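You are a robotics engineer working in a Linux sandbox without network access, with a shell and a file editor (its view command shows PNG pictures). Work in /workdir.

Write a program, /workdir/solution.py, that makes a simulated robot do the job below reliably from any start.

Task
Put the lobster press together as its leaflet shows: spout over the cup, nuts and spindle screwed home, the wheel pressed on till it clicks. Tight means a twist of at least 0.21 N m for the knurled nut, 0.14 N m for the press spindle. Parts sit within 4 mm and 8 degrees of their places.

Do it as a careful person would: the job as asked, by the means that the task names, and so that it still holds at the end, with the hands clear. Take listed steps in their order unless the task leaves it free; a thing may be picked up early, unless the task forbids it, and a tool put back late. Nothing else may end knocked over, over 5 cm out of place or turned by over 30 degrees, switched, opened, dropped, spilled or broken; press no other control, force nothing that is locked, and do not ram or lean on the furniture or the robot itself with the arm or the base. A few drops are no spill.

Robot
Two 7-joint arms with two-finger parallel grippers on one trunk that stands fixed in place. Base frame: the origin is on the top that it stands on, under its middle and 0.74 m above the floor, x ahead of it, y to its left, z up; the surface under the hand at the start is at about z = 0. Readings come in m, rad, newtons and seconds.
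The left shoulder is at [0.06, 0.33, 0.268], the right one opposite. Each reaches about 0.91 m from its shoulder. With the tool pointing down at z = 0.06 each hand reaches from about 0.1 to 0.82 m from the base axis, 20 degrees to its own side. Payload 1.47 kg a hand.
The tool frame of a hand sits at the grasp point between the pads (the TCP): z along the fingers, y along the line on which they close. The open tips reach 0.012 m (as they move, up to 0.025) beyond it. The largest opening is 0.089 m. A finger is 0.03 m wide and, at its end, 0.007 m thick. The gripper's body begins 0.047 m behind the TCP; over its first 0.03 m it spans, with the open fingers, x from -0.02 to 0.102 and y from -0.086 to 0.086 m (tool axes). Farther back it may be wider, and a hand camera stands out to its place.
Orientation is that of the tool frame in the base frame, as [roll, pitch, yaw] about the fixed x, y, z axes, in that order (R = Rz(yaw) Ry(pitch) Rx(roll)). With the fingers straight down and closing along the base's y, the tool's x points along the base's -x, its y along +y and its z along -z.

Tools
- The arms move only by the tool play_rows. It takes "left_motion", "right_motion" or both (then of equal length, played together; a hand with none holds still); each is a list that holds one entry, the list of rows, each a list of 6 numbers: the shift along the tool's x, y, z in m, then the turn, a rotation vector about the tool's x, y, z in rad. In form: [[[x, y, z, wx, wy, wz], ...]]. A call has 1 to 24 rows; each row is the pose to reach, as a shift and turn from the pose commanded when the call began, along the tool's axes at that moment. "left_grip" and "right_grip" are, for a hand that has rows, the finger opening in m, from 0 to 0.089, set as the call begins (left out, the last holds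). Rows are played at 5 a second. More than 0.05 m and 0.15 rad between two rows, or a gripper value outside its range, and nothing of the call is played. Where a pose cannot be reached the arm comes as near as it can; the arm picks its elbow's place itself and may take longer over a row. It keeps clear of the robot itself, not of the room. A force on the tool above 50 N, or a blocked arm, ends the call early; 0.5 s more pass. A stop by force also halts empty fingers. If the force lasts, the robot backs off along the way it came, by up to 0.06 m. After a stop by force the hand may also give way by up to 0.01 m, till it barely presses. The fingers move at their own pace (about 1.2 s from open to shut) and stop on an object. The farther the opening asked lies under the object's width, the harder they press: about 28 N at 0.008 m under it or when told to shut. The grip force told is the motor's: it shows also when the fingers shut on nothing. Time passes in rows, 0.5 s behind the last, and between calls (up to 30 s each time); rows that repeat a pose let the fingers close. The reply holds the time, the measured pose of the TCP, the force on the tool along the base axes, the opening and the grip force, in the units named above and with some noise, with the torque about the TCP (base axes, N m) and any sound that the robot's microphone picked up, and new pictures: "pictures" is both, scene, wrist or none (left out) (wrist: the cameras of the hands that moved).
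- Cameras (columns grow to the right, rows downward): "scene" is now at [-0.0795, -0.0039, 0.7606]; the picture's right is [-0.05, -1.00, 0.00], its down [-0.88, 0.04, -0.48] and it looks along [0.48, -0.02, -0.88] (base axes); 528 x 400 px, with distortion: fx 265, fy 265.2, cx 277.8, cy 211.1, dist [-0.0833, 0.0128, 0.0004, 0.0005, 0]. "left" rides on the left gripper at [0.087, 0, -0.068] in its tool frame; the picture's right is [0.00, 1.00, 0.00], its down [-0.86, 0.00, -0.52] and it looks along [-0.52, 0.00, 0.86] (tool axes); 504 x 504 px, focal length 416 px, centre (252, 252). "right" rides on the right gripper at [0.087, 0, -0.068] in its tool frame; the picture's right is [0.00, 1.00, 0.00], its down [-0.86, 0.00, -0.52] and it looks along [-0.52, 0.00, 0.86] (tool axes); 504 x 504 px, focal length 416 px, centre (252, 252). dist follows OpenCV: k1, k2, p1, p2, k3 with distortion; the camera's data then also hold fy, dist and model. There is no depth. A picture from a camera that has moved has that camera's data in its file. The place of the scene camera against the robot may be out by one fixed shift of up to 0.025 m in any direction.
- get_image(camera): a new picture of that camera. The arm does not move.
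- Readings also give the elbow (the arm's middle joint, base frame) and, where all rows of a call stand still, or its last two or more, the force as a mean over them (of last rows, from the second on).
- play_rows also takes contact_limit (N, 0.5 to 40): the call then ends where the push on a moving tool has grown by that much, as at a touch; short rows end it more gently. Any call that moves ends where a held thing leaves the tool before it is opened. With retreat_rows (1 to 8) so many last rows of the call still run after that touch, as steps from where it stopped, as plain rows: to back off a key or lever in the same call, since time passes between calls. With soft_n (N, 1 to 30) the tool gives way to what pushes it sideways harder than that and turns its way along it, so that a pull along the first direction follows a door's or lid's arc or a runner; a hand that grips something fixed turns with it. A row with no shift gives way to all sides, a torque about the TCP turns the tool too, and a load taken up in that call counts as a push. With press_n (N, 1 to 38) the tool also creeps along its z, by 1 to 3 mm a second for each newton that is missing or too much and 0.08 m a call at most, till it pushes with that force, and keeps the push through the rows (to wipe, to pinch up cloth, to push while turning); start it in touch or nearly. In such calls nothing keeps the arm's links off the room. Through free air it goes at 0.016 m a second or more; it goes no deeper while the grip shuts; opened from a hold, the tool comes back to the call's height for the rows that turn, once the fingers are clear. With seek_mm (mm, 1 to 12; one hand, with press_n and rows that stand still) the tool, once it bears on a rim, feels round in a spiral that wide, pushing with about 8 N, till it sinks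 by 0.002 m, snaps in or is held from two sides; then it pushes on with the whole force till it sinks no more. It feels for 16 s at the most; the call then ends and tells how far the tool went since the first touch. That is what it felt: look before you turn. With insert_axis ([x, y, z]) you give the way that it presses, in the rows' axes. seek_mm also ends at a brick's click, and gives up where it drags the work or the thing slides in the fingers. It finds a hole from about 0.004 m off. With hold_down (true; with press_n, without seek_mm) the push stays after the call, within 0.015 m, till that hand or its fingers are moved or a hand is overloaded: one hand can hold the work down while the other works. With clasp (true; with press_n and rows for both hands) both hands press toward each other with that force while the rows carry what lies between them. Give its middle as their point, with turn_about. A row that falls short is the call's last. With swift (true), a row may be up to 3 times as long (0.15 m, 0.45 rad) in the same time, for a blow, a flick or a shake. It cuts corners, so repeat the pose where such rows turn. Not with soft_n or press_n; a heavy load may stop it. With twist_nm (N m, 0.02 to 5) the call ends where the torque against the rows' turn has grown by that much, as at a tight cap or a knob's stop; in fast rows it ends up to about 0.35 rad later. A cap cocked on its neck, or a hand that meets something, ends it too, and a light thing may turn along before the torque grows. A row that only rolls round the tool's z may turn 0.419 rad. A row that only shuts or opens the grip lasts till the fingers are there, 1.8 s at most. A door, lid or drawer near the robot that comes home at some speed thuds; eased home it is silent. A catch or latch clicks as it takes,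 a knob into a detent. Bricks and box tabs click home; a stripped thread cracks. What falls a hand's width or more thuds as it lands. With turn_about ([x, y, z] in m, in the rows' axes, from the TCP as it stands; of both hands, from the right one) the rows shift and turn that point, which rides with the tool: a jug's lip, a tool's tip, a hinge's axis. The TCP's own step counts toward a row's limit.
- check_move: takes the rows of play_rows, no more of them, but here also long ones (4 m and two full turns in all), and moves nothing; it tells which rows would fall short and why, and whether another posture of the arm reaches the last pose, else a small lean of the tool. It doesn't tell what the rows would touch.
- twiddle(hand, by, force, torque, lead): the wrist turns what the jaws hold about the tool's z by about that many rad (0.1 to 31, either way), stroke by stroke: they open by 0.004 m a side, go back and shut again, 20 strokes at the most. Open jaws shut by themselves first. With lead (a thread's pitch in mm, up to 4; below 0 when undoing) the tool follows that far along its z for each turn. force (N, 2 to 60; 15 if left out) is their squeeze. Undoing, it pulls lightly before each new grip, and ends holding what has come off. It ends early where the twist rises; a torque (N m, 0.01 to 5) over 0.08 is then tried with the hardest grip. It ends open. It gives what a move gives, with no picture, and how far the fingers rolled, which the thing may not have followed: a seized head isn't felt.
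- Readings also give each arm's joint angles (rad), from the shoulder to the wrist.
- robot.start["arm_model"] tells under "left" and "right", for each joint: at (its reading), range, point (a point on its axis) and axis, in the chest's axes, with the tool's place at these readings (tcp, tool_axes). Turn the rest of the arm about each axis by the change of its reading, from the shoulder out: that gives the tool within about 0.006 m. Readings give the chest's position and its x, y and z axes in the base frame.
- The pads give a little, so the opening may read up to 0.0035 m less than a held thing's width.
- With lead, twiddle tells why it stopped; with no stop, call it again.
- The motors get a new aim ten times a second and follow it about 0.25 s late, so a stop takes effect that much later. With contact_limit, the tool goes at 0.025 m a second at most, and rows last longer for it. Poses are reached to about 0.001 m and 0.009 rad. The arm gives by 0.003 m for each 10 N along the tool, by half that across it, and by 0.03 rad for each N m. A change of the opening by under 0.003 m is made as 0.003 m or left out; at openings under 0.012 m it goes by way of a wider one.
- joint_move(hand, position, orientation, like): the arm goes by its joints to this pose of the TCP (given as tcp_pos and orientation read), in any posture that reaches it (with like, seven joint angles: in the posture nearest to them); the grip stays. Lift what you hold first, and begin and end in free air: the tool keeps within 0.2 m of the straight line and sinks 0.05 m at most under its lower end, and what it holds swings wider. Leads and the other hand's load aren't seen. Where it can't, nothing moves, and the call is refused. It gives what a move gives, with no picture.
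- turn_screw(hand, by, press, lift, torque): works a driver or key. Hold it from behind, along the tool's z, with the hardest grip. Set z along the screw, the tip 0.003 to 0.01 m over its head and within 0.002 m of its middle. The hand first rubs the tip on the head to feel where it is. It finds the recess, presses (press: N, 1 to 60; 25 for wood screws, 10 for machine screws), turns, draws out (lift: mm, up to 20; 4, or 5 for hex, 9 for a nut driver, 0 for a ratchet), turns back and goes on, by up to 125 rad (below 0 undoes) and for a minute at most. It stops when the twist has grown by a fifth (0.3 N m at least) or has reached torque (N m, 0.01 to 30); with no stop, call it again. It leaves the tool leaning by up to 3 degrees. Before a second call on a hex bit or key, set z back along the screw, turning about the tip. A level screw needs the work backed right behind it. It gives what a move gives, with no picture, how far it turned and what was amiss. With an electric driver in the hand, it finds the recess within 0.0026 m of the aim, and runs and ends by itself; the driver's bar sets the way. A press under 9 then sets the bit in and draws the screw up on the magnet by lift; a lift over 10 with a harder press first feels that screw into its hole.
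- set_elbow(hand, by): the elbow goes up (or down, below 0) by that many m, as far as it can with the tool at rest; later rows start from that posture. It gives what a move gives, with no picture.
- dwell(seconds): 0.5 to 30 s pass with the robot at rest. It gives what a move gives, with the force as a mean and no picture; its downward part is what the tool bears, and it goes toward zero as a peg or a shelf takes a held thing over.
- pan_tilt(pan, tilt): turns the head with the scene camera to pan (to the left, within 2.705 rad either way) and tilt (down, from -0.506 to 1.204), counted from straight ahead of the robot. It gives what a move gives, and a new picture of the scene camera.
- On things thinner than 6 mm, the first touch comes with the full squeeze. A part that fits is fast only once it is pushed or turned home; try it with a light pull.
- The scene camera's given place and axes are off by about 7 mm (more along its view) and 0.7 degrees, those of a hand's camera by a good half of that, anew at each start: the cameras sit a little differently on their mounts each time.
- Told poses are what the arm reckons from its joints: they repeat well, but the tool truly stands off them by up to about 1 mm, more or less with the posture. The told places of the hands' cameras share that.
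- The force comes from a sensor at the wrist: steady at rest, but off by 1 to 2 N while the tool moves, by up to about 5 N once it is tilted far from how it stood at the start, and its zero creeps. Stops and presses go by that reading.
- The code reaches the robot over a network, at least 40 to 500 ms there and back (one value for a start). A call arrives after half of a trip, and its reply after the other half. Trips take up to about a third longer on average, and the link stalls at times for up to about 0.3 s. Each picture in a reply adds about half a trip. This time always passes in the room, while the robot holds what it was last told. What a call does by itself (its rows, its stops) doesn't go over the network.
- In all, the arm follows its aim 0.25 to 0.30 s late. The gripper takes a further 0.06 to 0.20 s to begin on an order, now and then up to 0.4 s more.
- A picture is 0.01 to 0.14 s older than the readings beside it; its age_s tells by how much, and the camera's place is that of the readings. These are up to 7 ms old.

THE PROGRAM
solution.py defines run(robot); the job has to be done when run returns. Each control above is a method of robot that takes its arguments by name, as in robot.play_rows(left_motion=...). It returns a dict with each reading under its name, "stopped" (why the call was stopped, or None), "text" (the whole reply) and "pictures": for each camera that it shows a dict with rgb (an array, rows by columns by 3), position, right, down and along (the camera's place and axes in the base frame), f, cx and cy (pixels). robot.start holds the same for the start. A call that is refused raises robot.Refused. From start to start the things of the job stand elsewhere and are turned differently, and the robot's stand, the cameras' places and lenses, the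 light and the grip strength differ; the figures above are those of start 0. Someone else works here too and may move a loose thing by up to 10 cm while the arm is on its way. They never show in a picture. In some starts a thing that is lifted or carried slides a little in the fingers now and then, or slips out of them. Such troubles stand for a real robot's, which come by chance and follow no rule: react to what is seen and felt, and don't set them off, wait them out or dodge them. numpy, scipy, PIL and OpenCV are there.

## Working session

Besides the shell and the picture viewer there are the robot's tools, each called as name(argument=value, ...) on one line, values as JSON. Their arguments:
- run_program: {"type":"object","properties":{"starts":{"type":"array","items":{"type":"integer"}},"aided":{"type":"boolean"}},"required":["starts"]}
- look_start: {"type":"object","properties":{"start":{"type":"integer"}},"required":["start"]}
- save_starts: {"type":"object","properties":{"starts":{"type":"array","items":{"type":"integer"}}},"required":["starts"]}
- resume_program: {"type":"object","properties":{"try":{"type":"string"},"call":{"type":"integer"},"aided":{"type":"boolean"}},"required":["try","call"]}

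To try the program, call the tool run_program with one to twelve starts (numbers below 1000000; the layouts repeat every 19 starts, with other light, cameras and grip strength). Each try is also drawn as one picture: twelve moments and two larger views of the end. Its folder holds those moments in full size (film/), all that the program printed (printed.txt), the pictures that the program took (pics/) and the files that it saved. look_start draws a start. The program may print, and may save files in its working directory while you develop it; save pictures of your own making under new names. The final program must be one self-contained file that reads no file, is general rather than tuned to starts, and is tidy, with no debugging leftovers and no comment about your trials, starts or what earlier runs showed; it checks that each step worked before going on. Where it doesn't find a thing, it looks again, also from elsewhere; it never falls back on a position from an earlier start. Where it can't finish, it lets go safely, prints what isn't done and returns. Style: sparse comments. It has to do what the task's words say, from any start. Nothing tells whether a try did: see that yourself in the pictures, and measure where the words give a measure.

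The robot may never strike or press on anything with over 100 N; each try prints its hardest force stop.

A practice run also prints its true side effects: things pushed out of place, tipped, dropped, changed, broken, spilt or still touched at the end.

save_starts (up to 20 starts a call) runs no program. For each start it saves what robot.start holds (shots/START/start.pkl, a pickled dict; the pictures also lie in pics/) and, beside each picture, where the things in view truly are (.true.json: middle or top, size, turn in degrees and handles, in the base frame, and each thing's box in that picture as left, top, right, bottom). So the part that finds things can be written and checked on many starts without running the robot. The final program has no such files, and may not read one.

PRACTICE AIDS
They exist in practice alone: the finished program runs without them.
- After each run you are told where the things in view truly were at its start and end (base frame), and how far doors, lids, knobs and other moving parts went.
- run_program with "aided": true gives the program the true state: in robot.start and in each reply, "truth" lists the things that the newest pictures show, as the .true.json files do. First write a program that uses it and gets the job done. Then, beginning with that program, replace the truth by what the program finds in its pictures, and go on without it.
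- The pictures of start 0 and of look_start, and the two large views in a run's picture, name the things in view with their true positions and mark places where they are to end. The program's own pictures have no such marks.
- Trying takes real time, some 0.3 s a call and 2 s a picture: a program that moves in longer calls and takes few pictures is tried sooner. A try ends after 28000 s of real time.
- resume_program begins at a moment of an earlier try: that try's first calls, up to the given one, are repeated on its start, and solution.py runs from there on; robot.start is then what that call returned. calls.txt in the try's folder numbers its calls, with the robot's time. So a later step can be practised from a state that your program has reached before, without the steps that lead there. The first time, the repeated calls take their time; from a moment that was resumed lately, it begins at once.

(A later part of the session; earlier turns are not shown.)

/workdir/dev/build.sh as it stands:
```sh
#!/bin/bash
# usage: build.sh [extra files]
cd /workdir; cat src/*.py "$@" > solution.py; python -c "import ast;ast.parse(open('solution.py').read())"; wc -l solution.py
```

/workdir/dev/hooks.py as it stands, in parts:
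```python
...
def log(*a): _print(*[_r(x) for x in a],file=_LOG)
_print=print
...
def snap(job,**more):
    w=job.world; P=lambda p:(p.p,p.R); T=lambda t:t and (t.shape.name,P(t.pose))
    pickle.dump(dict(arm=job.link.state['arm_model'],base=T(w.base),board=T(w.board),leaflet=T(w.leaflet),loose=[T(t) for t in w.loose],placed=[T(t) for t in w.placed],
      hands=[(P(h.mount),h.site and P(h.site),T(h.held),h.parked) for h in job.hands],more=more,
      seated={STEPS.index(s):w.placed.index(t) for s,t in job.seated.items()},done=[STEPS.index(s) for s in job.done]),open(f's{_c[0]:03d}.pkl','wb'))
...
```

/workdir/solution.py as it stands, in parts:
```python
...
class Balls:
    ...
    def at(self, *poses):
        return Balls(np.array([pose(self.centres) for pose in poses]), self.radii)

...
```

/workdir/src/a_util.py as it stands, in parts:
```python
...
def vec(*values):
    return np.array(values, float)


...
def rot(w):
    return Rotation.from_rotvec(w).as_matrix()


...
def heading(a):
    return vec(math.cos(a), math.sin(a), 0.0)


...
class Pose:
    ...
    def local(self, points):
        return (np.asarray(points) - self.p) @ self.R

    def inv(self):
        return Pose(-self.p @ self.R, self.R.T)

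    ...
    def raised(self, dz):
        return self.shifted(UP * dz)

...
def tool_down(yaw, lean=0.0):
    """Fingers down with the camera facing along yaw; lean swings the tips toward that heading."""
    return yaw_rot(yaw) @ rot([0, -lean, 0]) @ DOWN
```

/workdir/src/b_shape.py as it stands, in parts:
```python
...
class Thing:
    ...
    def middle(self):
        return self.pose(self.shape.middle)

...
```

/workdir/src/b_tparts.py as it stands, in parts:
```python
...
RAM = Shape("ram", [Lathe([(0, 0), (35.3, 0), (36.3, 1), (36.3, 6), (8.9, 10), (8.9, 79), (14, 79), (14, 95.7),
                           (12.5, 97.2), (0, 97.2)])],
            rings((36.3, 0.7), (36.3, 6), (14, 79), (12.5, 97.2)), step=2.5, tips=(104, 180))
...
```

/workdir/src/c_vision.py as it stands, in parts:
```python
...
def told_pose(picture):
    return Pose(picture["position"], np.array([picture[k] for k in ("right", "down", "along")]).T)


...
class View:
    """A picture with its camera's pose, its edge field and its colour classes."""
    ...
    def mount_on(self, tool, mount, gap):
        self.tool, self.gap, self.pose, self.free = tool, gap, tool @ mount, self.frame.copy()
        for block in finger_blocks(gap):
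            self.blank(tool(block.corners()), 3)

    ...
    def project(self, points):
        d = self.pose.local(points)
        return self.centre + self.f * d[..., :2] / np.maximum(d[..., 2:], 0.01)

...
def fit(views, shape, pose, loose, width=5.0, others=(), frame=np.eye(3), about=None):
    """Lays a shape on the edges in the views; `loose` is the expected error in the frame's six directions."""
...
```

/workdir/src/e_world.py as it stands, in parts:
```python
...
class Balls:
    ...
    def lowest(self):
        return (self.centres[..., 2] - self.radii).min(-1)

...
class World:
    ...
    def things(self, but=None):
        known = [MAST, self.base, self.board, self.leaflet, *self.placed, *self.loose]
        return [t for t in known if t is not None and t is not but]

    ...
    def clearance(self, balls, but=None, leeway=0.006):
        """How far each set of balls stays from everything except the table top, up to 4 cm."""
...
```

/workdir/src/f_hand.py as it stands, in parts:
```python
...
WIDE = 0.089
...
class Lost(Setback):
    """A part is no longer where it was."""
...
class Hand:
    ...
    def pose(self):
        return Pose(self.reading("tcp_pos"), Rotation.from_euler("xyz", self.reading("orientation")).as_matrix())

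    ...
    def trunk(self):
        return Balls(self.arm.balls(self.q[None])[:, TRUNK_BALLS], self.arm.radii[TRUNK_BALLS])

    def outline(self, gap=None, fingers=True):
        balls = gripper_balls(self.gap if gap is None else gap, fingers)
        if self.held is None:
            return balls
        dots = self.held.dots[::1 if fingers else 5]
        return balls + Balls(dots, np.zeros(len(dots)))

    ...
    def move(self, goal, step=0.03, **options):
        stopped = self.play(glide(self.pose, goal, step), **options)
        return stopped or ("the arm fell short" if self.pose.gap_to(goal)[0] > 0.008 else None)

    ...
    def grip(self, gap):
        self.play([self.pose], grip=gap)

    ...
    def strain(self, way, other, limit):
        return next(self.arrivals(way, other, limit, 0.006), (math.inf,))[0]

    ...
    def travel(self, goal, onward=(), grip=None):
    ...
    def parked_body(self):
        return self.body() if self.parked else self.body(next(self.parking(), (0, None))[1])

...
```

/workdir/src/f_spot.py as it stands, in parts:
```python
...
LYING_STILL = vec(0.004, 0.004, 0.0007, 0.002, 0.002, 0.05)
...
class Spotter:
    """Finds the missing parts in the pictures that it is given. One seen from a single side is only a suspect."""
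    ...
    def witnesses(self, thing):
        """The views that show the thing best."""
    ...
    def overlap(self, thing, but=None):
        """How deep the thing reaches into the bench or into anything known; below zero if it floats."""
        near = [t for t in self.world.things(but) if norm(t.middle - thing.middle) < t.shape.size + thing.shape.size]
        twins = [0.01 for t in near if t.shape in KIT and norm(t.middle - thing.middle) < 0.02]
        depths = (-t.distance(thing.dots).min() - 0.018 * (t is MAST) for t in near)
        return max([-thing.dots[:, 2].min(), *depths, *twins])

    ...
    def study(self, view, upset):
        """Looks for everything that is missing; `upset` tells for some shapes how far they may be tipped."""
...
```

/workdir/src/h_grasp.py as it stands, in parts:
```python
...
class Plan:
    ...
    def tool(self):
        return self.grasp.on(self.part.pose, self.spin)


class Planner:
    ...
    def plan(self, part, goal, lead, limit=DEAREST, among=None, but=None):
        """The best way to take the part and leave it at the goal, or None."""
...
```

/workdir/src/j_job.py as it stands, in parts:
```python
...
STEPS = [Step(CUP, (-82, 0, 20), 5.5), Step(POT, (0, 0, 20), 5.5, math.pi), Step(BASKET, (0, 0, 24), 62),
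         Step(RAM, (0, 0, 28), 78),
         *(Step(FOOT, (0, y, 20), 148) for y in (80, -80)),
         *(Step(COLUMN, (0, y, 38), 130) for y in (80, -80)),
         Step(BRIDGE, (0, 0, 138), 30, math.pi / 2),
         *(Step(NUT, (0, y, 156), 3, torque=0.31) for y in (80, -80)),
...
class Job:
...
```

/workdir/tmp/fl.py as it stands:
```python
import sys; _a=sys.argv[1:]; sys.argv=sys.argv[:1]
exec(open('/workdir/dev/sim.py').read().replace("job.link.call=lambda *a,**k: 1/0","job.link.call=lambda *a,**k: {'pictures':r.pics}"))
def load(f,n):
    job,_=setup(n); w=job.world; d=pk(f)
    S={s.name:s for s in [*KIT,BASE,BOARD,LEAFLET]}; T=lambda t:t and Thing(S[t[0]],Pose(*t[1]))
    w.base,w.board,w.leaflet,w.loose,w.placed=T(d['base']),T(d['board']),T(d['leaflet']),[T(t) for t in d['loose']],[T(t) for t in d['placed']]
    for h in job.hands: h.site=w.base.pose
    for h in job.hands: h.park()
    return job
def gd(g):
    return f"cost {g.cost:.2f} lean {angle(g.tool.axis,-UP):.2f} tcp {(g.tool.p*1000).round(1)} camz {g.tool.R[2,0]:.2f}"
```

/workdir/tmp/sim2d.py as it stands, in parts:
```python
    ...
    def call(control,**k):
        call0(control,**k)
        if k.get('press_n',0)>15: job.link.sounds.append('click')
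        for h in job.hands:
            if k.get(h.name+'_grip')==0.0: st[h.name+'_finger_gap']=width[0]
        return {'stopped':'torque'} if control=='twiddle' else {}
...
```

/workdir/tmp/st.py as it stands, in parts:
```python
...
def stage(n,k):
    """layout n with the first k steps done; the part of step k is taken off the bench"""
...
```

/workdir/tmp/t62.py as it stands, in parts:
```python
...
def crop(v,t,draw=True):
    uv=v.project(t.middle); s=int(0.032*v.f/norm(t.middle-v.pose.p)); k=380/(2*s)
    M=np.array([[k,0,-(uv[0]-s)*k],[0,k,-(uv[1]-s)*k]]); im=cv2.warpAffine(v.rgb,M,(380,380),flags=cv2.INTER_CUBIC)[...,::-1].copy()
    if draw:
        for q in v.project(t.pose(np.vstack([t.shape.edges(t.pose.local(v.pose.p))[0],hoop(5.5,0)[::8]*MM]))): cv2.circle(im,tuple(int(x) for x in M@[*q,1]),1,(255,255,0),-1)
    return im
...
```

```bash
cd /workdir && cat > tmp/f7.py <<'E'
exec(open('/workdir/tmp/st.py').read())
job=stage(18,3); w=job.world; H={h.name:h for h in job.hands}; sp=Spotter(w); n=0
for f in sorted(glob.glob('/workdir/runs/040_start151/pics/*t.json')):
    k=int(os.path.basename(f)[:3])
    if k<143: continue
    c=json.load(open(f)); c['rgb']=np.array(Image.open(f[:-4]+'png').convert('RGB')); h=H[f.split('_')[-1][:-5]]
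    cam=told_pose(c); v=View(c,cam); v.mount_on(cam@h.mount.inv(),h.mount,WIDE); v.robot=h.trunk()+h.other.trunk(); v.n=k
    sp.views.append(v); sp.study(v,{RAM:RAM.tips}); n+=1
    r=[(t.middle.round(3),round(t.tilt,2),round(t.score,2)) for t in w.loose if t.shape is RAM]; _print(k,r,[(s.middle.round(3).tolist(),round(s.score,2)) for s in sp.suspects][:2])
    if r or n>14: break
E
sed -i '1i import os; from PIL import Image' tmp/f7.py; python tmp/f7.py
cat > dev/drop3.py <<'E'


# forced drops behind the press
_take=Job.take; _todo=[]; _rng=[]
def _take2(self,plan):
    _take(self,plan); hand=plan.hand; shape=hand.held.shape; w=self.world
    if not _rng:
        _rng.append(np.random.default_rng(int(abs(w.base.pose.p[1])*1e7))); _todo.extend([int(_rng[0].choice([4,5,6,7])),int(_rng[0].choice([9,10,11]))])
    rng=_rng[0]; k=len(self.done)
    if k in _todo and STEPS[k].shape is shape:
        for _ in range(600):
            spot=w.base.pose(vec(rng.uniform(0.078,0.125),rng.uniform(-0.06,0.06),rng.uniform(0.02,0.14)))
            R=rot(rng.uniform(0,0.6)*heading(rng.uniform(0,7)))@tool_down(rng.uniform(0,6.28)); tool=Pose(spot-R@hand.held.middle,R)
            balls=hand.outline(hand.gap+0.008).at(tool,tool.raised(0.03),tool.raised(0.06))
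            if w.clearance(balls).min()>0.003 and balls.lowest().min()>0.005 and hand.strain([tool.raised(0.06),tool],hand.other.parked_body(),2.5)<2.5: break
        else: return log('no drop spot')
        _todo.remove(k); hand.travel(tool.raised(0.06),[tool]); hand.move(tool,step=0.012)
        hand.held=None; hand.grip(hand.gap+0.008); hand.move(hand.pose.raised(0.06),step=0.012); self.link.call('dwell',seconds=1.5)
        log('FORCED DROP',shape.name,w.base.pose.local(spot[None])[0]); raise Lost(shape,spot,'was dropped on purpose')
Job.take=_take2
_shove=Job.shove
def _shove2(self,part):
    log('SHOVE?',part.shape.name,self.world.base.pose.local(part.middle[None])[0],part.pose.axis); snap(self); _shove(self,part); log('  no stroke')
Job.shove=_shove2
E
dev/build.sh dev/hooks.py dev/drop3.py
```

```text
149 [] [([0.041, 0.062, 0.049], np.float64(0.77))]
152 [] []
156 [] []
159 [] []
163 [] []
166 [] []
172 [] []
175 [] []
179 [] []
183 [] []
186 [] []
193 [] []
198 [] []
202 [] []
205 [] []
2631 solution.py
```

```bash
cd /workdir && sed -n 140,216p src/f_spot.py; grep -n "^def convincing" -A8 src/f_spot.py
```

```text
    def hunches(self, view, shape, tips, centre, reach, free, count):
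        """Poses that one view speaks for."""
        model = POT_BODY if shape is POT else shape
        slack = 3 if shape in (BRIDGE, BOARD) or len(tips) > 1 and shape not in SMALL_BRASS else 2
        pixel = norm(centre - view.pose.p) / view.f
        brass = cv2.blur(((view.yellow - view.red > 0.2) * free).astype(np.float32), (int(0.03 / pixel),) * 2)

        def floor(points):
            height = self.world.floor(points) * (shape is not BOARD)
            if shape in SMALL_BRASS:
                share = sample(brass, view.project(points + UP * (np.nan_to_num(height)[:, None] + 0.02))[None])[0]
                height[share < 0.1] = np.nan
            return height

        for hunch in sweep(view, model, model.rests(tips, 3 * slack * pixel), centre, reach, free, slack, count, floor):
            if hunch.score > 0.17 and coloured_right(view, hunch) and self.overlap(hunch) < 0.009:
                loose = PROPPED if shape in (WHEEL, BRIDGE) or askew(hunch) else LYING_STILL
                found = fit([view], model, hunch.pose, loose, 4, [view.robot, *self.world.things()])
                edge_on = shape in (POT, CUP, RAM) and abs(unit(view.pose.p - found.middle) @ found.pose.axis) < 0.12
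                if found.score > 0.45 and found.seen > 0.4 and not edge_on:
                    yield Thing(shape, found.pose, found.score)

    def identify(self, view, hunch, free):
        """The best of all the readings of what lies there, judged in every view that shows it."""
        def merit(thing):
            return thing.evidence + 0.25 * abs(thing.evidence) * (thing.tilt < 0.7 and thing.shape not in SMALL_BRASS)

        views, covers = self.witnesses(hunch) or [view], self.world.things()
        rivals, place = [hunch], view.at_height(view.project(hunch.middle), 0.02)
        if hunch.shape is POT:
            body = fit(views, POT_BODY, hunch.pose, PROPPED if askew(hunch) else LYING_STILL, 7, covers)
            rivals = [with_spout(views, body.pose)]
        for shape in SMALL_BRASS if hunch.shape in SMALL_BRASS else ():
            for tip in (0, *shape.tips):
                rivals += self.hunches(view, shape, [tip], place, 0.025, free, 1)
        found = sorted((fit(views, r.shape, self.laid_flat(r), LYING_STILL, 7, covers) for r in rivals), key=merit)
        best = max((self.refine(views, t, 6) for t in found[-3:] + rivals[:askew(hunch)]), key=merit)
        votes = mouth_votes(views, best, covers)
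        if votes < 0 or not votes and best.shape in WAISTS and (best.tilt > 0.7 or best.score < 0.64 or best.shape is WHEEL):
            twin = self.refine(views, with_spout(views, flipped(best).pose) if best.shape is POT else flipped(best), 6)
            best = twin if votes else max(best, twin, key=merit)
        best.backers = [v for v, score in zip(views, best.scores) if score > 0.5]
        return best

    def wanted(self, shape):
        return self.world.board is None if shape is BOARD else self.world.missing(shape) > 0

    def study(self, view, upset):
        """Looks for everything that is missing; `upset` tells for some shapes how far they may be tipped."""
        centre = view.at_height(view.centre - [0, 30], 0)
        for shape in filter(self.wanted, (BOARD, *KIT)):
            free, tried = self.unexplained(view, shape in upset and shape not in SMALL_BRASS), []
            tips = (0, *shape.tips) if shape in SMALL_BRASS else (0, *upset.get(shape, ()))
            earlier = [s for s in self.suspects if s.shape is shape and view in self.witnesses(s)]
            self.suspects = [s for s in self.suspects if s not in earlier]
            fresh = self.hunches(view, shape, tips, centre, 0.3, free, 8 if shape in upset else 4)
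            for hunch in itertools.chain(earlier, fresh):
                again = any(norm(hunch.middle - p) < 0.025 for p in tried)
                if again or not self.wanted(shape) or self.overlap(hunch) > 0.009:
                    continue
                found = self.identify(view, hunch, free)
                if not convincing(found) or self.overlap(found) > 0.005 or not self.wanted(found.shape):
                    continue
                tried.append(found.middle)
                self.suspects = [s for s in self.suspects
                                 if s.shape is not found.shape or norm(s.middle - found.middle) > 0.03]
                if parallax(found.backers, found.middle) < 0.22:
                    self.suspects.append(found)
                elif shape is BOARD:
                    self.world.board = found
                else:
                    self.world.loose.append(found)
        self.suspects = [s for s in self.suspects if self.wanted(s.shape) and self.overlap(s) < 0.005]
        view.vote_maps.clear()
30:def convincing(thing):
31-    return thing.score > (0.52 if thing.shape in (COLUMN, WHEEL, SPINDLE, POT) else 0.58)
32-
33-
34-def askew(thing):
35-    """Whether it stands at an angle at which only something else can keep it."""
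36-    return min(abs(math.radians(tip) - thing.tilt) for tip in (0, *thing.shape.tips)) > 0.25
37-
38-
```

```bash
cd /workdir && grep -n "def witnesses" -A12 src/f_spot.py; cat >> tmp/f7.py <<'E'
true=Thing(RAM,Pose((0.042,0.066,0)))
ims=[]
for v in sp.views:
    u=v.project(true.middle)
    if (u>0).all() and (u<504).all():
        f=fit([v],RAM,true.pose,LYING_STILL,7,w.things()); _print(v.n,u.round(),'wit',v in sp.witnesses(true),round(f.score,2),round(f.seen,2),f.middle.round(3),round(sp.overlap(f),4))
        im=Image.open(glob.glob(f'/workdir/runs/040_start151/pics/{v.n}_*.png')[0]).convert('RGB'); ims.append(im.crop((u[0]-90,u[1]-90,u[0]+90,u[1]+90)))
M=Image.new('RGB',(180*len(ims),180)); [M.paste(im,(180*i,0)) for i,im in enumerate(ims)]; M.save('/workdir/tmp/r151.png')
E
sed -i 's/; _print(k,r,.*$//' tmp/f7.py; python tmp/f7.py
```

```text
90:    def witnesses(self, thing):
91-        """The views that show the thing best."""
92-        rated = []
93-        for view in self.views:
94-            seen, distance = view.shows(thing.dots), norm(thing.middle - view.pose.p)
95-            if seen.mean() > 0.3 and distance < 0.7:
96-                for cover in [view.robot, *self.world.things()]:
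97-                    seen[seen] = ~cover.hides(thing.dots[seen], view.pose.p)
98-                if seen.mean() > (0.3 if thing.shape is BOARD else 0.5):
99-                    rated.append((seen.mean() / distance, view))
100-        views = []
101-        for _, view in sorted(rated, key=lambda r: -r[0]):
102-            if all(parallax([view, other], thing.middle) > 0.08 for other in views):
149 [226. 346.] wit True 0.77 0.94 [0.041 0.062 0.049] -0.0001
152 [480. 263.] wit True 0.73 0.78 [0.037 0.065 0.049] -0.0002
156 [138. 423.] wit True 0.87 0.6 [0.038 0.065 0.049] -0.0001
193 [ 42. 210.] wit True 0.64 0.86 [0.042 0.069 0.049] -0.0
```

View /workdir/tmp/r151.png

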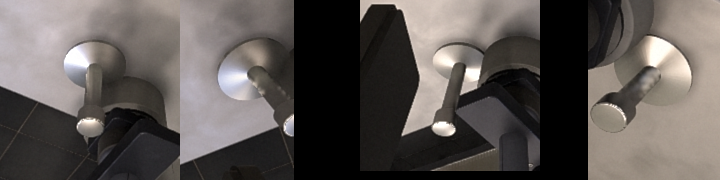

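```bash
cd /workdir && ls && ls src dev && wc -l src/*.py && cat dev/build.sh dev/final.py dev/drop3.py dev/ed.py
```

```text
dev
pics
runs
shots
solution.py
src
start0
tmp
dev:
aid.py
all.py
base0.py
base1.py
blob.sh
build.sh
bundle.py
data.py
dims.py
drop.py
drop2.py
drop3.py
ed.py
final.py
flip.py
hooks.py
joint.py
kin0.py
obs11.py
offline.py
p_cal.py
p_close.py
p_phys.py
p_r1.py
p_r2.py
p_self.py
p_survey.py
p_sv2.py
pnp.py
resurvey.py
sim.py
sim2.py
viz.py

src:
a_util.py
b_shape.py
b_tparts.py
c_vision.py
d_kin.py
e_world.py
f_hand.py
f_spot.py
g_eyes.py
h_grasp.py
j_job.py
   107 src/a_util.py
   243 src/b_shape.py
    78 src/b_tparts.py
   253 src/c_vision.py
    98 src/d_kin.py
    91 src/e_world.py
   371 src/f_hand.py
   213 src/f_spot.py
   289 src/g_eyes.py
   349 src/h_grasp.py
   437 src/j_job.py
  2529 total
#!/bin/bash
# usage: build.sh [extra files]
cd /workdir; cat src/*.py "$@" > solution.py; python -c "import ast;ast.parse(open('solution.py').read())"; wc -l solution.py
# builds solution.py from src without the dev calls
import glob,re,ast
s=''.join(open(f).read() for f in sorted(glob.glob('/workdir/src/*.py')))
a='''        for f in (sunk, slid):
            d = tool.inv() @ f.pose
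'''
assert a in s; s=s.replace(a,'')
s=re.sub(r'(?m)^ +(log|note)\(.*\n','',s)
assert not re.search(r'\b(snap\(|note\(|_c\[|\.n\b)',s) and not re.search(r'(?<!\.)\blog\(',s)
tree=ast.parse(s); open('/workdir/solution.py','w').write(s)
names=[n for n in ast.walk(tree) if isinstance(n,ast.Name)]; attrs=[n for n in ast.walk(tree) if isinstance(n,ast.Attribute)]
loaded={n.id for n in names if isinstance(n.ctx,ast.Load)}|{n.attr for n in attrs if isinstance(n.ctx,ast.Load)}
for n in ast.walk(tree):
    if isinstance(n,(ast.FunctionDef,ast.ClassDef)) and n.name not in loaded and not n.name.startswith('__') and n.name!='run': print('unused def',n.name)
    if isinstance(n,ast.FunctionDef):
        L={m.id for m in ast.walk(n) if isinstance(m,ast.Name) and isinstance(m.ctx,ast.Load)}
        for v in {m.id for m in ast.walk(n) if isinstance(m,ast.Name) and isinstance(m.ctx,ast.Store)}|{a.arg for a in n.args.args}:
            if v not in L and v not in('_','self'): print('unused local',n.name,v)
for v in {n.id for n in names if isinstance(n.ctx,ast.Store)}|{n.attr for n in attrs if isinstance(n.ctx,ast.Store)}:
    if v not in loaded and v!='_': print('never read',v)
L=s.split('\n'); print(len(L),'lines; longest',max(map(len,L)),'; over 130:',[i+1 for i,l in enumerate(L) if len(l)>130],'; comments',sum(l.strip().startswith('#') for l in L),'docstrings',s.count('"""')//2)


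# forced drops behind the press
_take=Job.take; _todo=[]; _rng=[]
def _take2(self,plan):
    _take(self,plan); hand=plan.hand; shape=hand.held.shape; w=self.world
    if not _rng:
        _rng.append(np.random.default_rng(int(abs(w.base.pose.p[1])*1e7))); _todo.extend([int(_rng[0].choice([4,5,6,7])),int(_rng[0].choice([9,10,11]))])
    rng=_rng[0]; k=len(self.done)
    if k in _todo and STEPS[k].shape is shape:
        for _ in range(600):
            spot=w.base.pose(vec(rng.uniform(0.078,0.125),rng.uniform(-0.06,0.06),rng.uniform(0.02,0.14)))
            R=rot(rng.uniform(0,0.6)*heading(rng.uniform(0,7)))@tool_down(rng.uniform(0,6.28)); tool=Pose(spot-R@hand.held.middle,R)
            balls=hand.outline(hand.gap+0.008).at(tool,tool.raised(0.03),tool.raised(0.06))
            if w.clearance(balls).min()>0.003 and balls.lowest().min()>0.005 and hand.strain([tool.raised(0.06),tool],hand.other.parked_body(),2.5)<2.5: break
        else: return log('no drop spot')
        _todo.remove(k); hand.travel(tool.raised(0.06),[tool]); hand.move(tool,step=0.012)
        hand.held=None; hand.grip(hand.gap+0.008); hand.move(hand.pose.raised(0.06),step=0.012); self.link.call('dwell',seconds=1.5)
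        log('FORCED DROP',shape.name,w.base.pose.local(spot[None])[0]); raise Lost(shape,spot,'was dropped on purpose')
Job.take=_take2
_shove=Job.shove
def _shove2(self,part):
    log('SHOVE?',part.shape.name,self.world.base.pose.local(part.middle[None])[0],part.pose.axis); snap(self); _shove(self,part); log('  no stroke')
Job.shove=_shove2
def sub(f,a,b,n=1):
    s=open(f).read(); assert s.count(a)>=1,(f,a); open(f,'w').write(s.replace(a,b) if n==0 else s.replace(a,b,n))
def between(f,a,b,new):
    s=open(f).read(); i=s.index(a); j=s.index(b,i) if b else len(s); open(f,'w').write(s[:i]+new+s[j:])
A,B,T,C,D,W,F,S,G,H,J=['/workdir/src/'+n+'.py' for n in 'a_util b_shape b_tparts c_vision d_kin e_world f_hand f_spot g_eyes h_grasp j_job'.split()]
```

```bash
cd /workdir && cat tmp/f4.py; echo ------; cat tmp/f7.py; echo -----; cat tmp/rs.sh; ls runs | tail -20
```

```text
exec(open('/workdir/tmp/st.py').read())
job=stage(1,7); print('col',verdict(job,lay(job,COLUMN,90,0,(0.511,0.086))))
job=stage(2,10); print('nut',verdict(job,lay(job,NUT,90,math.pi/2,(0.463,-0.17))),verdict(job,lay(job,NUT,0,0,(0.463,-0.196))))
print([round(float((rot(0.3*heading(s+math.pi/2))@tool_down(0))[0,2]),2) for s in (0,math.pi)])
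------
import os; from PIL import Image
exec(open('/workdir/tmp/st.py').read())
job=stage(18,3); w=job.world; H={h.name:h for h in job.hands}; sp=Spotter(w); n=0
for f in sorted(glob.glob('/workdir/runs/040_start151/pics/*t.json')):
    k=int(os.path.basename(f)[:3])
    if k<143: continue
    c=json.load(open(f)); c['rgb']=np.array(Image.open(f[:-4]+'png').convert('RGB')); h=H[f.split('_')[-1][:-5]]
    cam=told_pose(c); v=View(c,cam); v.mount_on(cam@h.mount.inv(),h.mount,WIDE); v.robot=h.trunk()+h.other.trunk(); v.n=k
    sp.views.append(v); sp.study(v,{RAM:RAM.tips}); n+=1
    r=[(t.middle.round(3),round(t.tilt,2),round(t.score,2)) for t in w.loose if t.shape is RAM]
    if r or n>14: break
true=Thing(RAM,Pose((0.042,0.066,0)))
ims=[]
for v in sp.views:
    u=v.project(true.middle)
    if (u>0).all() and (u<504).all():
        f=fit([v],RAM,true.pose,LYING_STILL,7,w.things()); _print(v.n,u.round(),'wit',v in sp.witnesses(true),round(f.score,2),round(f.seen,2),f.middle.round(3),round(sp.overlap(f),4))
        im=Image.open(glob.glob(f'/workdir/runs/040_start151/pics/{v.n}_*.png')[0]).convert('RGB'); ims.append(im.crop((u[0]-90,u[1]-90,u[0]+90,u[1]+90)))
M=Image.new('RGB',(180*len(ims),180)); [M.paste(im,(180*i,0)) for i,im in enumerate(ims)]; M.save('/workdir/tmp/r151.png')
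-----
#!/bin/bash
cd /workdir; printf '%s\n' "$@" | xargs -P2 -I{} sh -c 'echo "{} $(timeout 900 python dev/sim2.py {} 2>&1 | tail -1)"' | sed 's/had to be set down elsewhere first/ST/g; s/is no longer where it was/MV/g; s/has to wait till the/WAIT/g'
038_start138
038_start139
038_start140
038_start141
038_start142
038_start143
039_start126
039_start69
040_start144
040_start145
040_start146
040_start147
040_start148
040_start149
040_start150
040_start151
040_start152
040_start153
040_start154
040_start155
```

```bash
cd /workdir && time python tmp/f4.py 2>&1 | tail; cat src/j_job.py
```

```text
col ('shove', 25, 'left', array([0.   , 0.215, 0.   ]), array([ 0.15, -0.  , -0.99]))
nut ('shove', 6, 'right', array([0.   , 0.065, 0.   ]), array([-0.29,  0.08, -0.96])) ('shove', 27, 'right', array([ 0.015, -0.037,  0.   ]), array([-0.34, -0.45, -0.83]))
[-0.3, 0.3]


# ---------------------------------------------------------------- the job

THREAD_PITCH, THREAD_LENGTH = 1.5, 9.3 * MM


class Step:
    """A part's place on the base (mm). It starts to engage `lead` above where it rests before it is made fast."""

    def __init__(self, shape, place, lead, yaw=0.0, torque=0.0):
        self.shape, self.lead, self.torque = shape, lead * MM, torque
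        self.place = Pose(vec(*place) * MM, yaw_rot(yaw))
        self.rest = self.place.raised(THREAD_LENGTH if torque else 1.2 * MM if shape is WHEEL else 0.0)


STEPS = [Step(CUP, (-82, 0, 20), 5.5), Step(POT, (0, 0, 20), 5.5, math.pi), Step(BASKET, (0, 0, 24), 62),
         Step(RAM, (0, 0, 28), 78),
         *(Step(FOOT, (0, y, 20), 148) for y in (80, -80)),
         *(Step(COLUMN, (0, y, 38), 130) for y in (80, -80)),
         Step(BRIDGE, (0, 0, 138), 30, math.pi / 2),
         *(Step(NUT, (0, y, 156), 3, torque=0.31) for y in (80, -80)),
         Step(SPINDLE, (0, 0, 127.8), 19, torque=0.21), Step(WHEEL, (0, 0, 170.2), 14.5)]


def aligned(hand, goal):
    """The tool pose, near the present one, that puts the held part at the goal."""
    now, period = hand.pose @ hand.held.pose, hand.held.shape.period
    R = swing(now.axis, goal.axis)
    if period:
        turn = rotvec(goal.R @ (R @ now.R).T) @ goal.axis
        R = rot(goal.axis * ((turn + period / 2) % period - period / 2)) @ R
    return Pose(goal.p, R @ now.R) @ hand.held.pose.inv()


def sits_right(found, goal, leeway=1.0):
    shift, turn = found.pose.gap_to(goal)
    return found.score > 0.45 and shift < 0.0032 * leeway and turn < 0.1 * leeway


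class Job:
    def __init__(self, robot):
        self.link, self.world = Link(robot), World()
        self.hands = [Hand(name, self.link, self.world) for name in HANDS]
        self.hands[0].other, self.hands[1].other = self.hands[1], self.hands[0]
        self.eyes, self.planner = Eyes(self.link, self.world, self.hands), Planner(self.world, self.hands)
        self.lost, self.awkward, self.seated, self.done = [], [], {}, []

    def survey(self):
        for _ in range(3):
            with self.recovering("bench"):
                self.eyes.find_press()
                views = [view for hand in self.hands for view in self.eyes.calibrate(hand)]
                return self.eyes.search(self.world.base.pose.p, 0.5, {}, views)
        raise Hopeless("the bench could not be surveyed")

    def choose(self, step):
        """A plan that takes a part to its place, or else to a handier spot."""
        world, planner, shape = self.world, self.planner, step.shape
        for doubted in (SMALL_BRASS if shape in SMALL_BRASS else (), KIT):
            if not any(t.shape is shape for t in world.loose):
                world.loose = [t for t in world.loose if t.shape not in doubted]
                self.eyes.search(world.base.pose.p, 0.6, {shape: (*shape.tips, 22, 45, 67, 112, 135)}, limit=24)
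        parts, goal, best = [t for t in world.loose if t.shape is shape], world.base.pose @ step.rest, None
        parts = [t for t in parts if norm((t.pose.p - goal.p)[:2]) < 0.03] or parts
        if not parts:
            raise Hopeless(f"the {shape.name} is not in sight")
        for part in parts:
            if sum(norm(part.middle - p) < 0.02 for p in self.awkward) >= 4:
                self.shove(part)
            if shape in (FOOT, COLUMN) and part.tilt > 0.7:
                part.pose = planner.handier_end(part, goal, step.lead)
        for part in parts:
            best = planner.plan(part, goal, step.lead, best.cost if best else DEAREST) or best
        if best is not None:
            detour = best.cost > DEAR and planner.staging(best.part, goal, step.lead, best.cost - 1.5)
            return detour or best, not detour
        for part in parts:
            best = planner.turning_over(part) or planner.clearing(part, goal, step.lead)
            best = best or planner.staging(part, goal, step.lead) or planner.unblocking(part) or planner.freeing(part)
            if best is not None:
                return best, False
        planner.forget()
        self.awkward += [parts[-1].middle] * 2
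        world.loose.remove(parts[-1])
        raise Lost(shape, parts[-1].middle, "can't be grasped as it lies")

    def shove(self, part):
        """Pushes a part that has resisted several tries to another spot."""
        self.awkward = [p for p in self.awkward if norm(part.middle - p) > 0.02]
        hand, start, end = self.planner.shoving(part) or (None,) * 3
        if hand is not None:
            log("== shove", part.shape.name, hand.name, start.p, end.p, "#", _c[0])
            hand.other.park()
            hand.travel(start.raised(0.08), [start, end], grip=0.0)
            if hand.sink(start.p[2], 0.005, 5):
                hand.move(hand.pose.raised(0.002))
            if hand.pose.p[2] < start.p[2] + 0.011:
                hand.move(end.raised(hand.pose.p[2] - start.p[2]), step=0.005, contact_limit=10)
                note(hand, "shoved", end)
            hand.move(hand.pose.raised(0.08), step=0.012)
            self.world.loose.remove(part)
            raise Lost(part.shape, part.middle, "had to be pushed elsewhere first")

    def approach(self, plan):
        """Brings the open fingers round the part, measuring it on the way."""
        hand, part, planned = plan.hand, plan.part, plan.tool
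        hand.other.park()
        hand.travel(way_in(planned)[0], way_in(planned)[1:], grip=plan.opening)
        for distance in (0.04, 0.012):
            if not self.eyes.confirm(part, hand.look()):
                self.world.loose.remove(part)
                raise Lost(part.shape, part.middle, "is no longer where it was")
            shift, turn = planned.gap_to(plan.tool)
            if shift > 0.012 or turn > 0.2 or self.planner.finger_room(plan.tool, plan.opening, part) < 0:
                raise Moved("lies otherwise than it seemed")
            if hand.move(backed(plan.tool, distance), step=0.012, contact_limit=6):
                raise Setback("the hand met something")
        if hand.move(plan.tool, step=0.004, contact_limit=5) and hand.pose.gap_to(plan.tool)[0] > 0.003:
            raise Setback("the fingers met something")

    def take(self, plan):
        hand, part = plan.hand, plan.part
        try:
            self.approach(plan)
            hand.grip(0.0)
            note(hand, "gripped", plan.tool)
            if abs(hand.gap - plan.grasp.width) > plan.grasp.doubt:
                hand.grip(plan.opening)
                raise Setback("the fingers missed it")
        except Setback as trouble:
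            self.awkward.append(part.middle)
            if not isinstance(trouble, (Lost, Moved)):
                self.planner.failed.append((hand, plan.tool))
                part.close_views = []
            if hand.pose.gap_to(plan.tool)[0] < 0.08:
                hand.move(backed(hand.pose, 0.07), step=0.02)
            raise
        held, planned = hand.pose.inv() @ part.pose, plan.tool.inv() @ part.pose
        held.p[1] = planned.p[1]
        hand.held, hand.pinch = Thing(part.shape, held), hand.gap
        self.world.loose.remove(part)
        hand.lift()

    def bring(self, hand, goal, lead, end, opening):
        """Holds the part just above the goal; gives the tool pose that will set it there."""
        hand.travel(end.raised(lead + HOVER), way_out(end))
        self.eyes.check_hold(hand)
        end = aligned(hand, goal)
        if self.planner.finger_room(end, opening) < -0.001:
            raise Setback("has slid too far in the fingers")
        way = glide(hand.pose, end.raised(lead + 0.01)) + glide(end.raised(lead + 0.01), end)
        if len(hand.arm.follow(hand.q, way)) <= len(way):
            hand.travel(end.raised(lead + HOVER), way_out(end))
        hand.move(end.raised(lead + 0.012))
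        hand.settle(end.raised(lead + 0.004))
        return end

    def slide_on(self, hand, lead, end):
        """Lowers the held part into its place; False if it stays on the rim."""
        def above():
            return hand.pose.p[2] - end.p[2]

        rim = max(lead - 0.0035, 0.003)
        hand.sink(end.p[2] + max(lead - 0.01, -0.004), 0.002, 6)
        note(hand, "entered", end)
        if above() > rim and lead > 0.004:
            hand.seek(8, 3)
            note(hand, "sought", end)
        if above() > rim + (0.002 if lead < 0.004 else 0):
            return False
        for free_it in (lambda: hand.seek(10, 2), hand.relax) * 2 * (lead > 0.006):
            if above() > 0.008:
                hand.sink(end.p[2] + 0.005, 0.005, 9)
            if above() < 0.008:
                hand.sink(end.p[2] - 0.004, 0.002, 6)
            note(hand, "slid", end)
            if above() < 0.003:
                break
            free_it()
            note(hand, "freed", end)
        return above() < max(0.003, lead - 0.03)

    def insert(self, hand, goal, lead, end, opening):
        for _ in range(3):
            end = self.bring(hand, goal, lead, end, opening)
            if self.slide_on(hand, lead, end):
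                return
            hand.move(hand.pose.raised(end.p[2] + lead + 0.02 - hand.pose.p[2]), step=0.012)
        raise Setback("doesn't go into its place")

    def let_go(self, hand, opening):
        hand.held = None
        hand.grip(opening)
        hand.move(backed(hand.pose, 0.075), step=0.02)

    def set_down(self, hand, goal, end, opening):
        part = Thing(hand.held.shape, goal)
        end = self.bring(hand, goal, 0.0, end, opening)
        hand.sink(end.p[2] - 0.006, 0.002, 4)
        self.let_go(hand, opening)
        part.restaged = True
        if askew(part):
            self.lost.append(Lost(part.shape, part.middle, "may have toppled"))
        else:
            self.world.loose.append(part)

    def pass_over(self, giver):
        """Has the other hand take the held part by its top."""
        taker, (arrival, grasp, spin) = giver.other, self.planner.meeting(giver)
        giver.go([arrival])
        giver.settle(giver.arm.tool(arrival[1]))
        self.eyes.check_hold(giver)
        part = Thing(giver.held.shape, giver.pose @ giver.held.pose)
        tool, opening = grasp.on(part.pose, spin), grasp.width + 0.016
        log("== pass", part.pose.p, part.pose.axis, giver.pose.axis, tool.axis, "#", _c[0])
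        taker.travel(tool.shifted(-PARTING * tool.axis), [tool], grip=opening)
        taker.settle(tool.shifted(-0.022 * tool.axis))
        taker.move(tool, step=0.004, contact_limit=4)
        note(taker, "offered", tool)
        taker.grip(0.0)
        note(taker, "taken", tool)
        if abs(taker.gap - grasp.width) < grasp.doubt:
            taker.held, taker.pinch, giver.held = Thing(part.shape, taker.pose.inv() @ part.pose), taker.gap, None
        for hand in sorted(self.hands, key=lambda h: h.held is not None):
            if hand.held is None:
                hand.grip(opening)
            hand.move(hand.pose.shifted(-PARTING * hand.pose.axis), step=0.012)

    def put_aside(self, hand):
        """Sets the held part down on a free spot: as it rests well, or failing that as it hangs."""
        shape, planner = hand.held.shape, self.planner
        grasp = Grasp(0.0, hand.held.pose.inv(), hand.pinch, spins_of(shape))
        hand.other.park()
        for goal in itertools.chain(*planner.rests(hand, shape)):
            leave = planner.easiest(hand, planner.stances(shape, goal, grasp), hand.pose, hand.other.body(), lead=0.0)[1]
            if leave is not None:
                return self.set_down(hand, goal, grasp.on(goal, leave[0]), leave[1])
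        self.lay_down(hand)

    def lay_down(self, hand):
        shape, opening = hand.held.shape, hand.pinch + 0.014
        for spot, yaw in itertools.product(self.planner.free_spots(hand, shape), (0, 1.5, -1.5, 3)):
            end = Pose(spot, tool_down(hand.pose.yaw + math.pi + yaw))
            end = end.raised(spot[2] - hand.outline().at(end).lowest()[0])
            if any(hand.arrivals([end.raised(0.06), end])):
                hand.travel(end.raised(0.06), [end])
                hand.sink(end.p[2] - 0.01, 0.003, 4)
                self.let_go(hand, opening)
                self.lost.append(Lost(shape, spot, "was laid down"))
                return
        raise Setback("can't be put down")

    def shift(self, plan):
        self.take(plan)
        if plan.goal is None:
            self.pass_over(plan.hand)
        else:
            self.set_down(plan.hand, plan.goal, plan.grasp.on(plan.goal, plan.end_spin), plan.release)

    def boxed_in(self):
        """The parts that the hands will hardly get at once the parts before them are on the press."""
        for i, step in enumerate(STEPS):
            placed = [Thing(s.shape, self.world.base.pose @ s.place) for s in STEPS[:i]]
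            loose = [t for t in self.world.loose if any(t.shape is s.shape for s in STEPS[i:])]
            for part in loose:
                near = part.shape is step.shape and placed and self.world.base.distance(part.middle[None])[0] < 0.16
                if near and not any(self.planner.imagining(loose, placed).options(part.shape, part.pose, part, 1.1)):
                    yield part

    def make_room(self):
        for _ in range(6):
            with self.recovering("part beside the press"):
                self.tidy_up()
                plans = (self.planner.staging(part) or self.planner.unblocking(part) for part in self.boxed_in())
                plan = next(filter(None, plans), None)
                if plan is None:
                    return
                log("== early", plan.part.shape.name, plan.hand.name, plan.cost, plan.goal.p, "#", _c[0]); snap(self)
                self.shift(plan)

    def put(self, step):
        plan, direct = self.choose(step)
        hand = plan.hand
        log("==", step.shape.name, hand.name, "cost", plan.cost, "lean", angle(plan.grasp.tool.axis, -UP), direct, "#", _c[0]); snap(self)
        if not direct:
            self.shift(plan)
            raise Moved(f"has to wait till the {plan.part.shape.name} is moved" if plan.part.shape is not step.shape
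                        else "had to be set down elsewhere first")
        self.take(plan)
        goal = hand.site @ step.rest
        end = plan.grasp.on(goal, plan.end_spin)
        try:
            self.insert(hand, goal, step.lead, end, plan.release)
        except Lost as lost:
            if norm((lost.near - goal.p)[:2]) > 0.015:
                raise
        except Setback:
            self.planner.failed.append((hand, end))
            raise
        self.let_go(hand, plan.release)
        self.accept(hand, step)

    def accept(self, hand, step):
        found, goal = self.eyes.inspect(hand, step.shape, step.rest), hand.site @ step.rest
        if found.score < 0.45:
            raise Lost(step.shape, goal.p, "doesn't show in its place")
        if not sits_right(found, goal):
            self.world.loose.append(found)
            raise Moved("doesn't sit right")
        self.seated[step] = Thing(step.shape, self.world.base.pose @ step.rest)
        self.world.placed.append(self.seated[step])

    def reach_over(self, part, tool_in_part, opening):
        """Brings a hand, pointing straight down, to a part that is on the press."""
        grasp = Grasp(0.0, tool_in_part, opening, np.arange(24) * math.tau / 24)
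        stances = [(0.0, grasp.on(part.pose, spin), spin, opening) for spin in grasp.spins]
        rated = [(*self.planner.easiest(h, stances, h.pose, h.other.parked_body()), h) for h in self.hands]
        _, stance, hand = min(rated, key=lambda r: r[0] + 0.6 * r[2].parked)
        if stance is None:
            raise Setback("is out of reach")
        tool = grasp.on(hand.site @ self.world.base.pose.inv() @ part.pose, stance[0])
        self.planner.failed.append((hand, tool))
        hand.other.park()
        hand.travel(tool.raised(0.04), [tool], grip=opening)
        hand.settle(tool.raised(0.018))
        return hand, tool

    def screw_home(self, step):
        part = self.seated[step]
        point, width, past = SCREW_HOLDS[step.shape]
        grip = Pose(vec(*point) * MM + UP * (tip_depth(width * MM) - past * MM), DOWN)
        hand, _ = self.reach_over(part, grip, (width + 14) * MM)
        home, stops = (hand.site @ step.place @ grip).p, []
        hand.sink(home[2] + 0.004, 0.004, 6)
        for height in (0.004, 0.004, *[0.0012] * 5):
            hand.settle(Pose(home + height * UP, swing(hand.pose.axis, -UP) @ hand.pose.R))
            stops.append(hand.act("twiddle", hand=hand.name, by=15.0, lead=THREAD_PITCH, torque=step.torque) or "")
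            note(hand, "twiddle", Pose(home, hand.pose.R))
            tight, missed = ["torque" in stop for stop in stops[-2:]] == [True, True], "nothing" in stops[-1]
            if tight or missed:
                break
        hand.move(hand.pose.raised(0.06), step=0.02, grip=0.07)
        found = self.eyes.inspect(hand, step.shape, step.place)
        if missed and found.score < 0.45:
            self.world.placed.remove(self.seated.pop(step))
            raise Lost(step.shape, home, "has come off")
        if not tight or found.pose.gap_to(hand.site @ step.place)[0] > 0.003:
            raise Setback("isn't screwed home")
        part.pose = self.world.base.pose @ step.place

    def press_home(self, step):
        """Pushes on the hub with the shut fingers until it clicks."""
        part, quiet = self.seated[step], self.seated[step].quiet
        hand, tool = self.reach_over(part, Pose(UP * (0.027 + tip_depth(0)), DOWN), 0.0)
        hand.sink(tool.p[2] - 0.005, 0.002, 4)
        for force in (20, 30, 38):
            if not any(word in " ".join(self.link.sounds[quiet:]) for word in ("snap", "click")):
                hand.play([hand.pose] * 10, press_n=force)
                note(hand, f"press {force}", tool)
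        hand.move(hand.pose.raised(0.06), step=0.02)
        if not any(word in " ".join(self.link.sounds[quiet:]) for word in ("snap", "click")):
            raise Setback("hasn't clicked")

    def tidy_up(self):
        """Puts down what a hand still holds and looks for what went astray."""
        for hand in self.hands:
            if hand.held is not None:
                self.put_aside(hand)
        while self.lost:
            lost = self.lost.pop()
            self.eyes.search(lost.near, 0.12, {lost.shape: lost.shape.tips}, limit=12)

    @contextmanager
    def recovering(self, name):
        try:
            yield
        except (Setback, ValueError, IndexError) as trouble:
            if isinstance(trouble, Lost):
                name = trouble.shape.name
                self.lost.append(trouble)
            print(f"The {name}: {trouble}.")

    def carry_out(self, step):
        self.planner.forget()
        for _ in range(24):
            with self.recovering(step.shape.name):
                self.tidy_up()
                quiet = len(self.link.sounds)
                if step not in self.seated:
                    self.put(step)
                    self.seated[step].quiet = quiet
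                if step.torque:
                    self.screw_home(step)
                elif step.shape is WHEEL:
                    self.press_home(step)
                self.done.append(step)
                return
        raise Hopeless(f"the {step.shape.name} could not be put in place")

    def review(self):
        """A last look at the two parts that nothing holds in place."""
        hand = min(self.hands, key=lambda h: h.parked)
        for step in STEPS[1::-1]:
            if not sits_right(self.eyes.inspect(hand, step.shape, step.place), hand.site @ step.place, 1.25):
                self.done.remove(step)

    def withdraw(self):
        """Leaves both hands empty and clear of the press."""
        for hand in self.hands:
            with self.recovering("last part"):
                if hand.held is not None:
                    self.put_aside(hand)
            with self.recovering("last part"):
                if hand.held is not None:
                    hand.sink(0.0, 0.005, 4)
                    self.let_go(hand, hand.pinch + 0.014)
            with self.recovering(f"{hand.name} arm"):
                if self.world.base is not None:
                    hand.park()


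def run(robot):
    job = Job(robot)
    try:
        job.survey()
        job.make_room()
        for step in STEPS:
            job.carry_out(step)
        with job.recovering("press"):
            job.review()
    except Hopeless as trouble:
        print(f"Giving up: {trouble}.")
    finally:
        job.withdraw()
    left = [step.shape.name for step in STEPS if step not in job.done]
    print("Not done: " + ", ".join(left) + "." if left else "The press is put together.")
real	0m55.238s
user	1m1.098s
sys	0m0.703s
```

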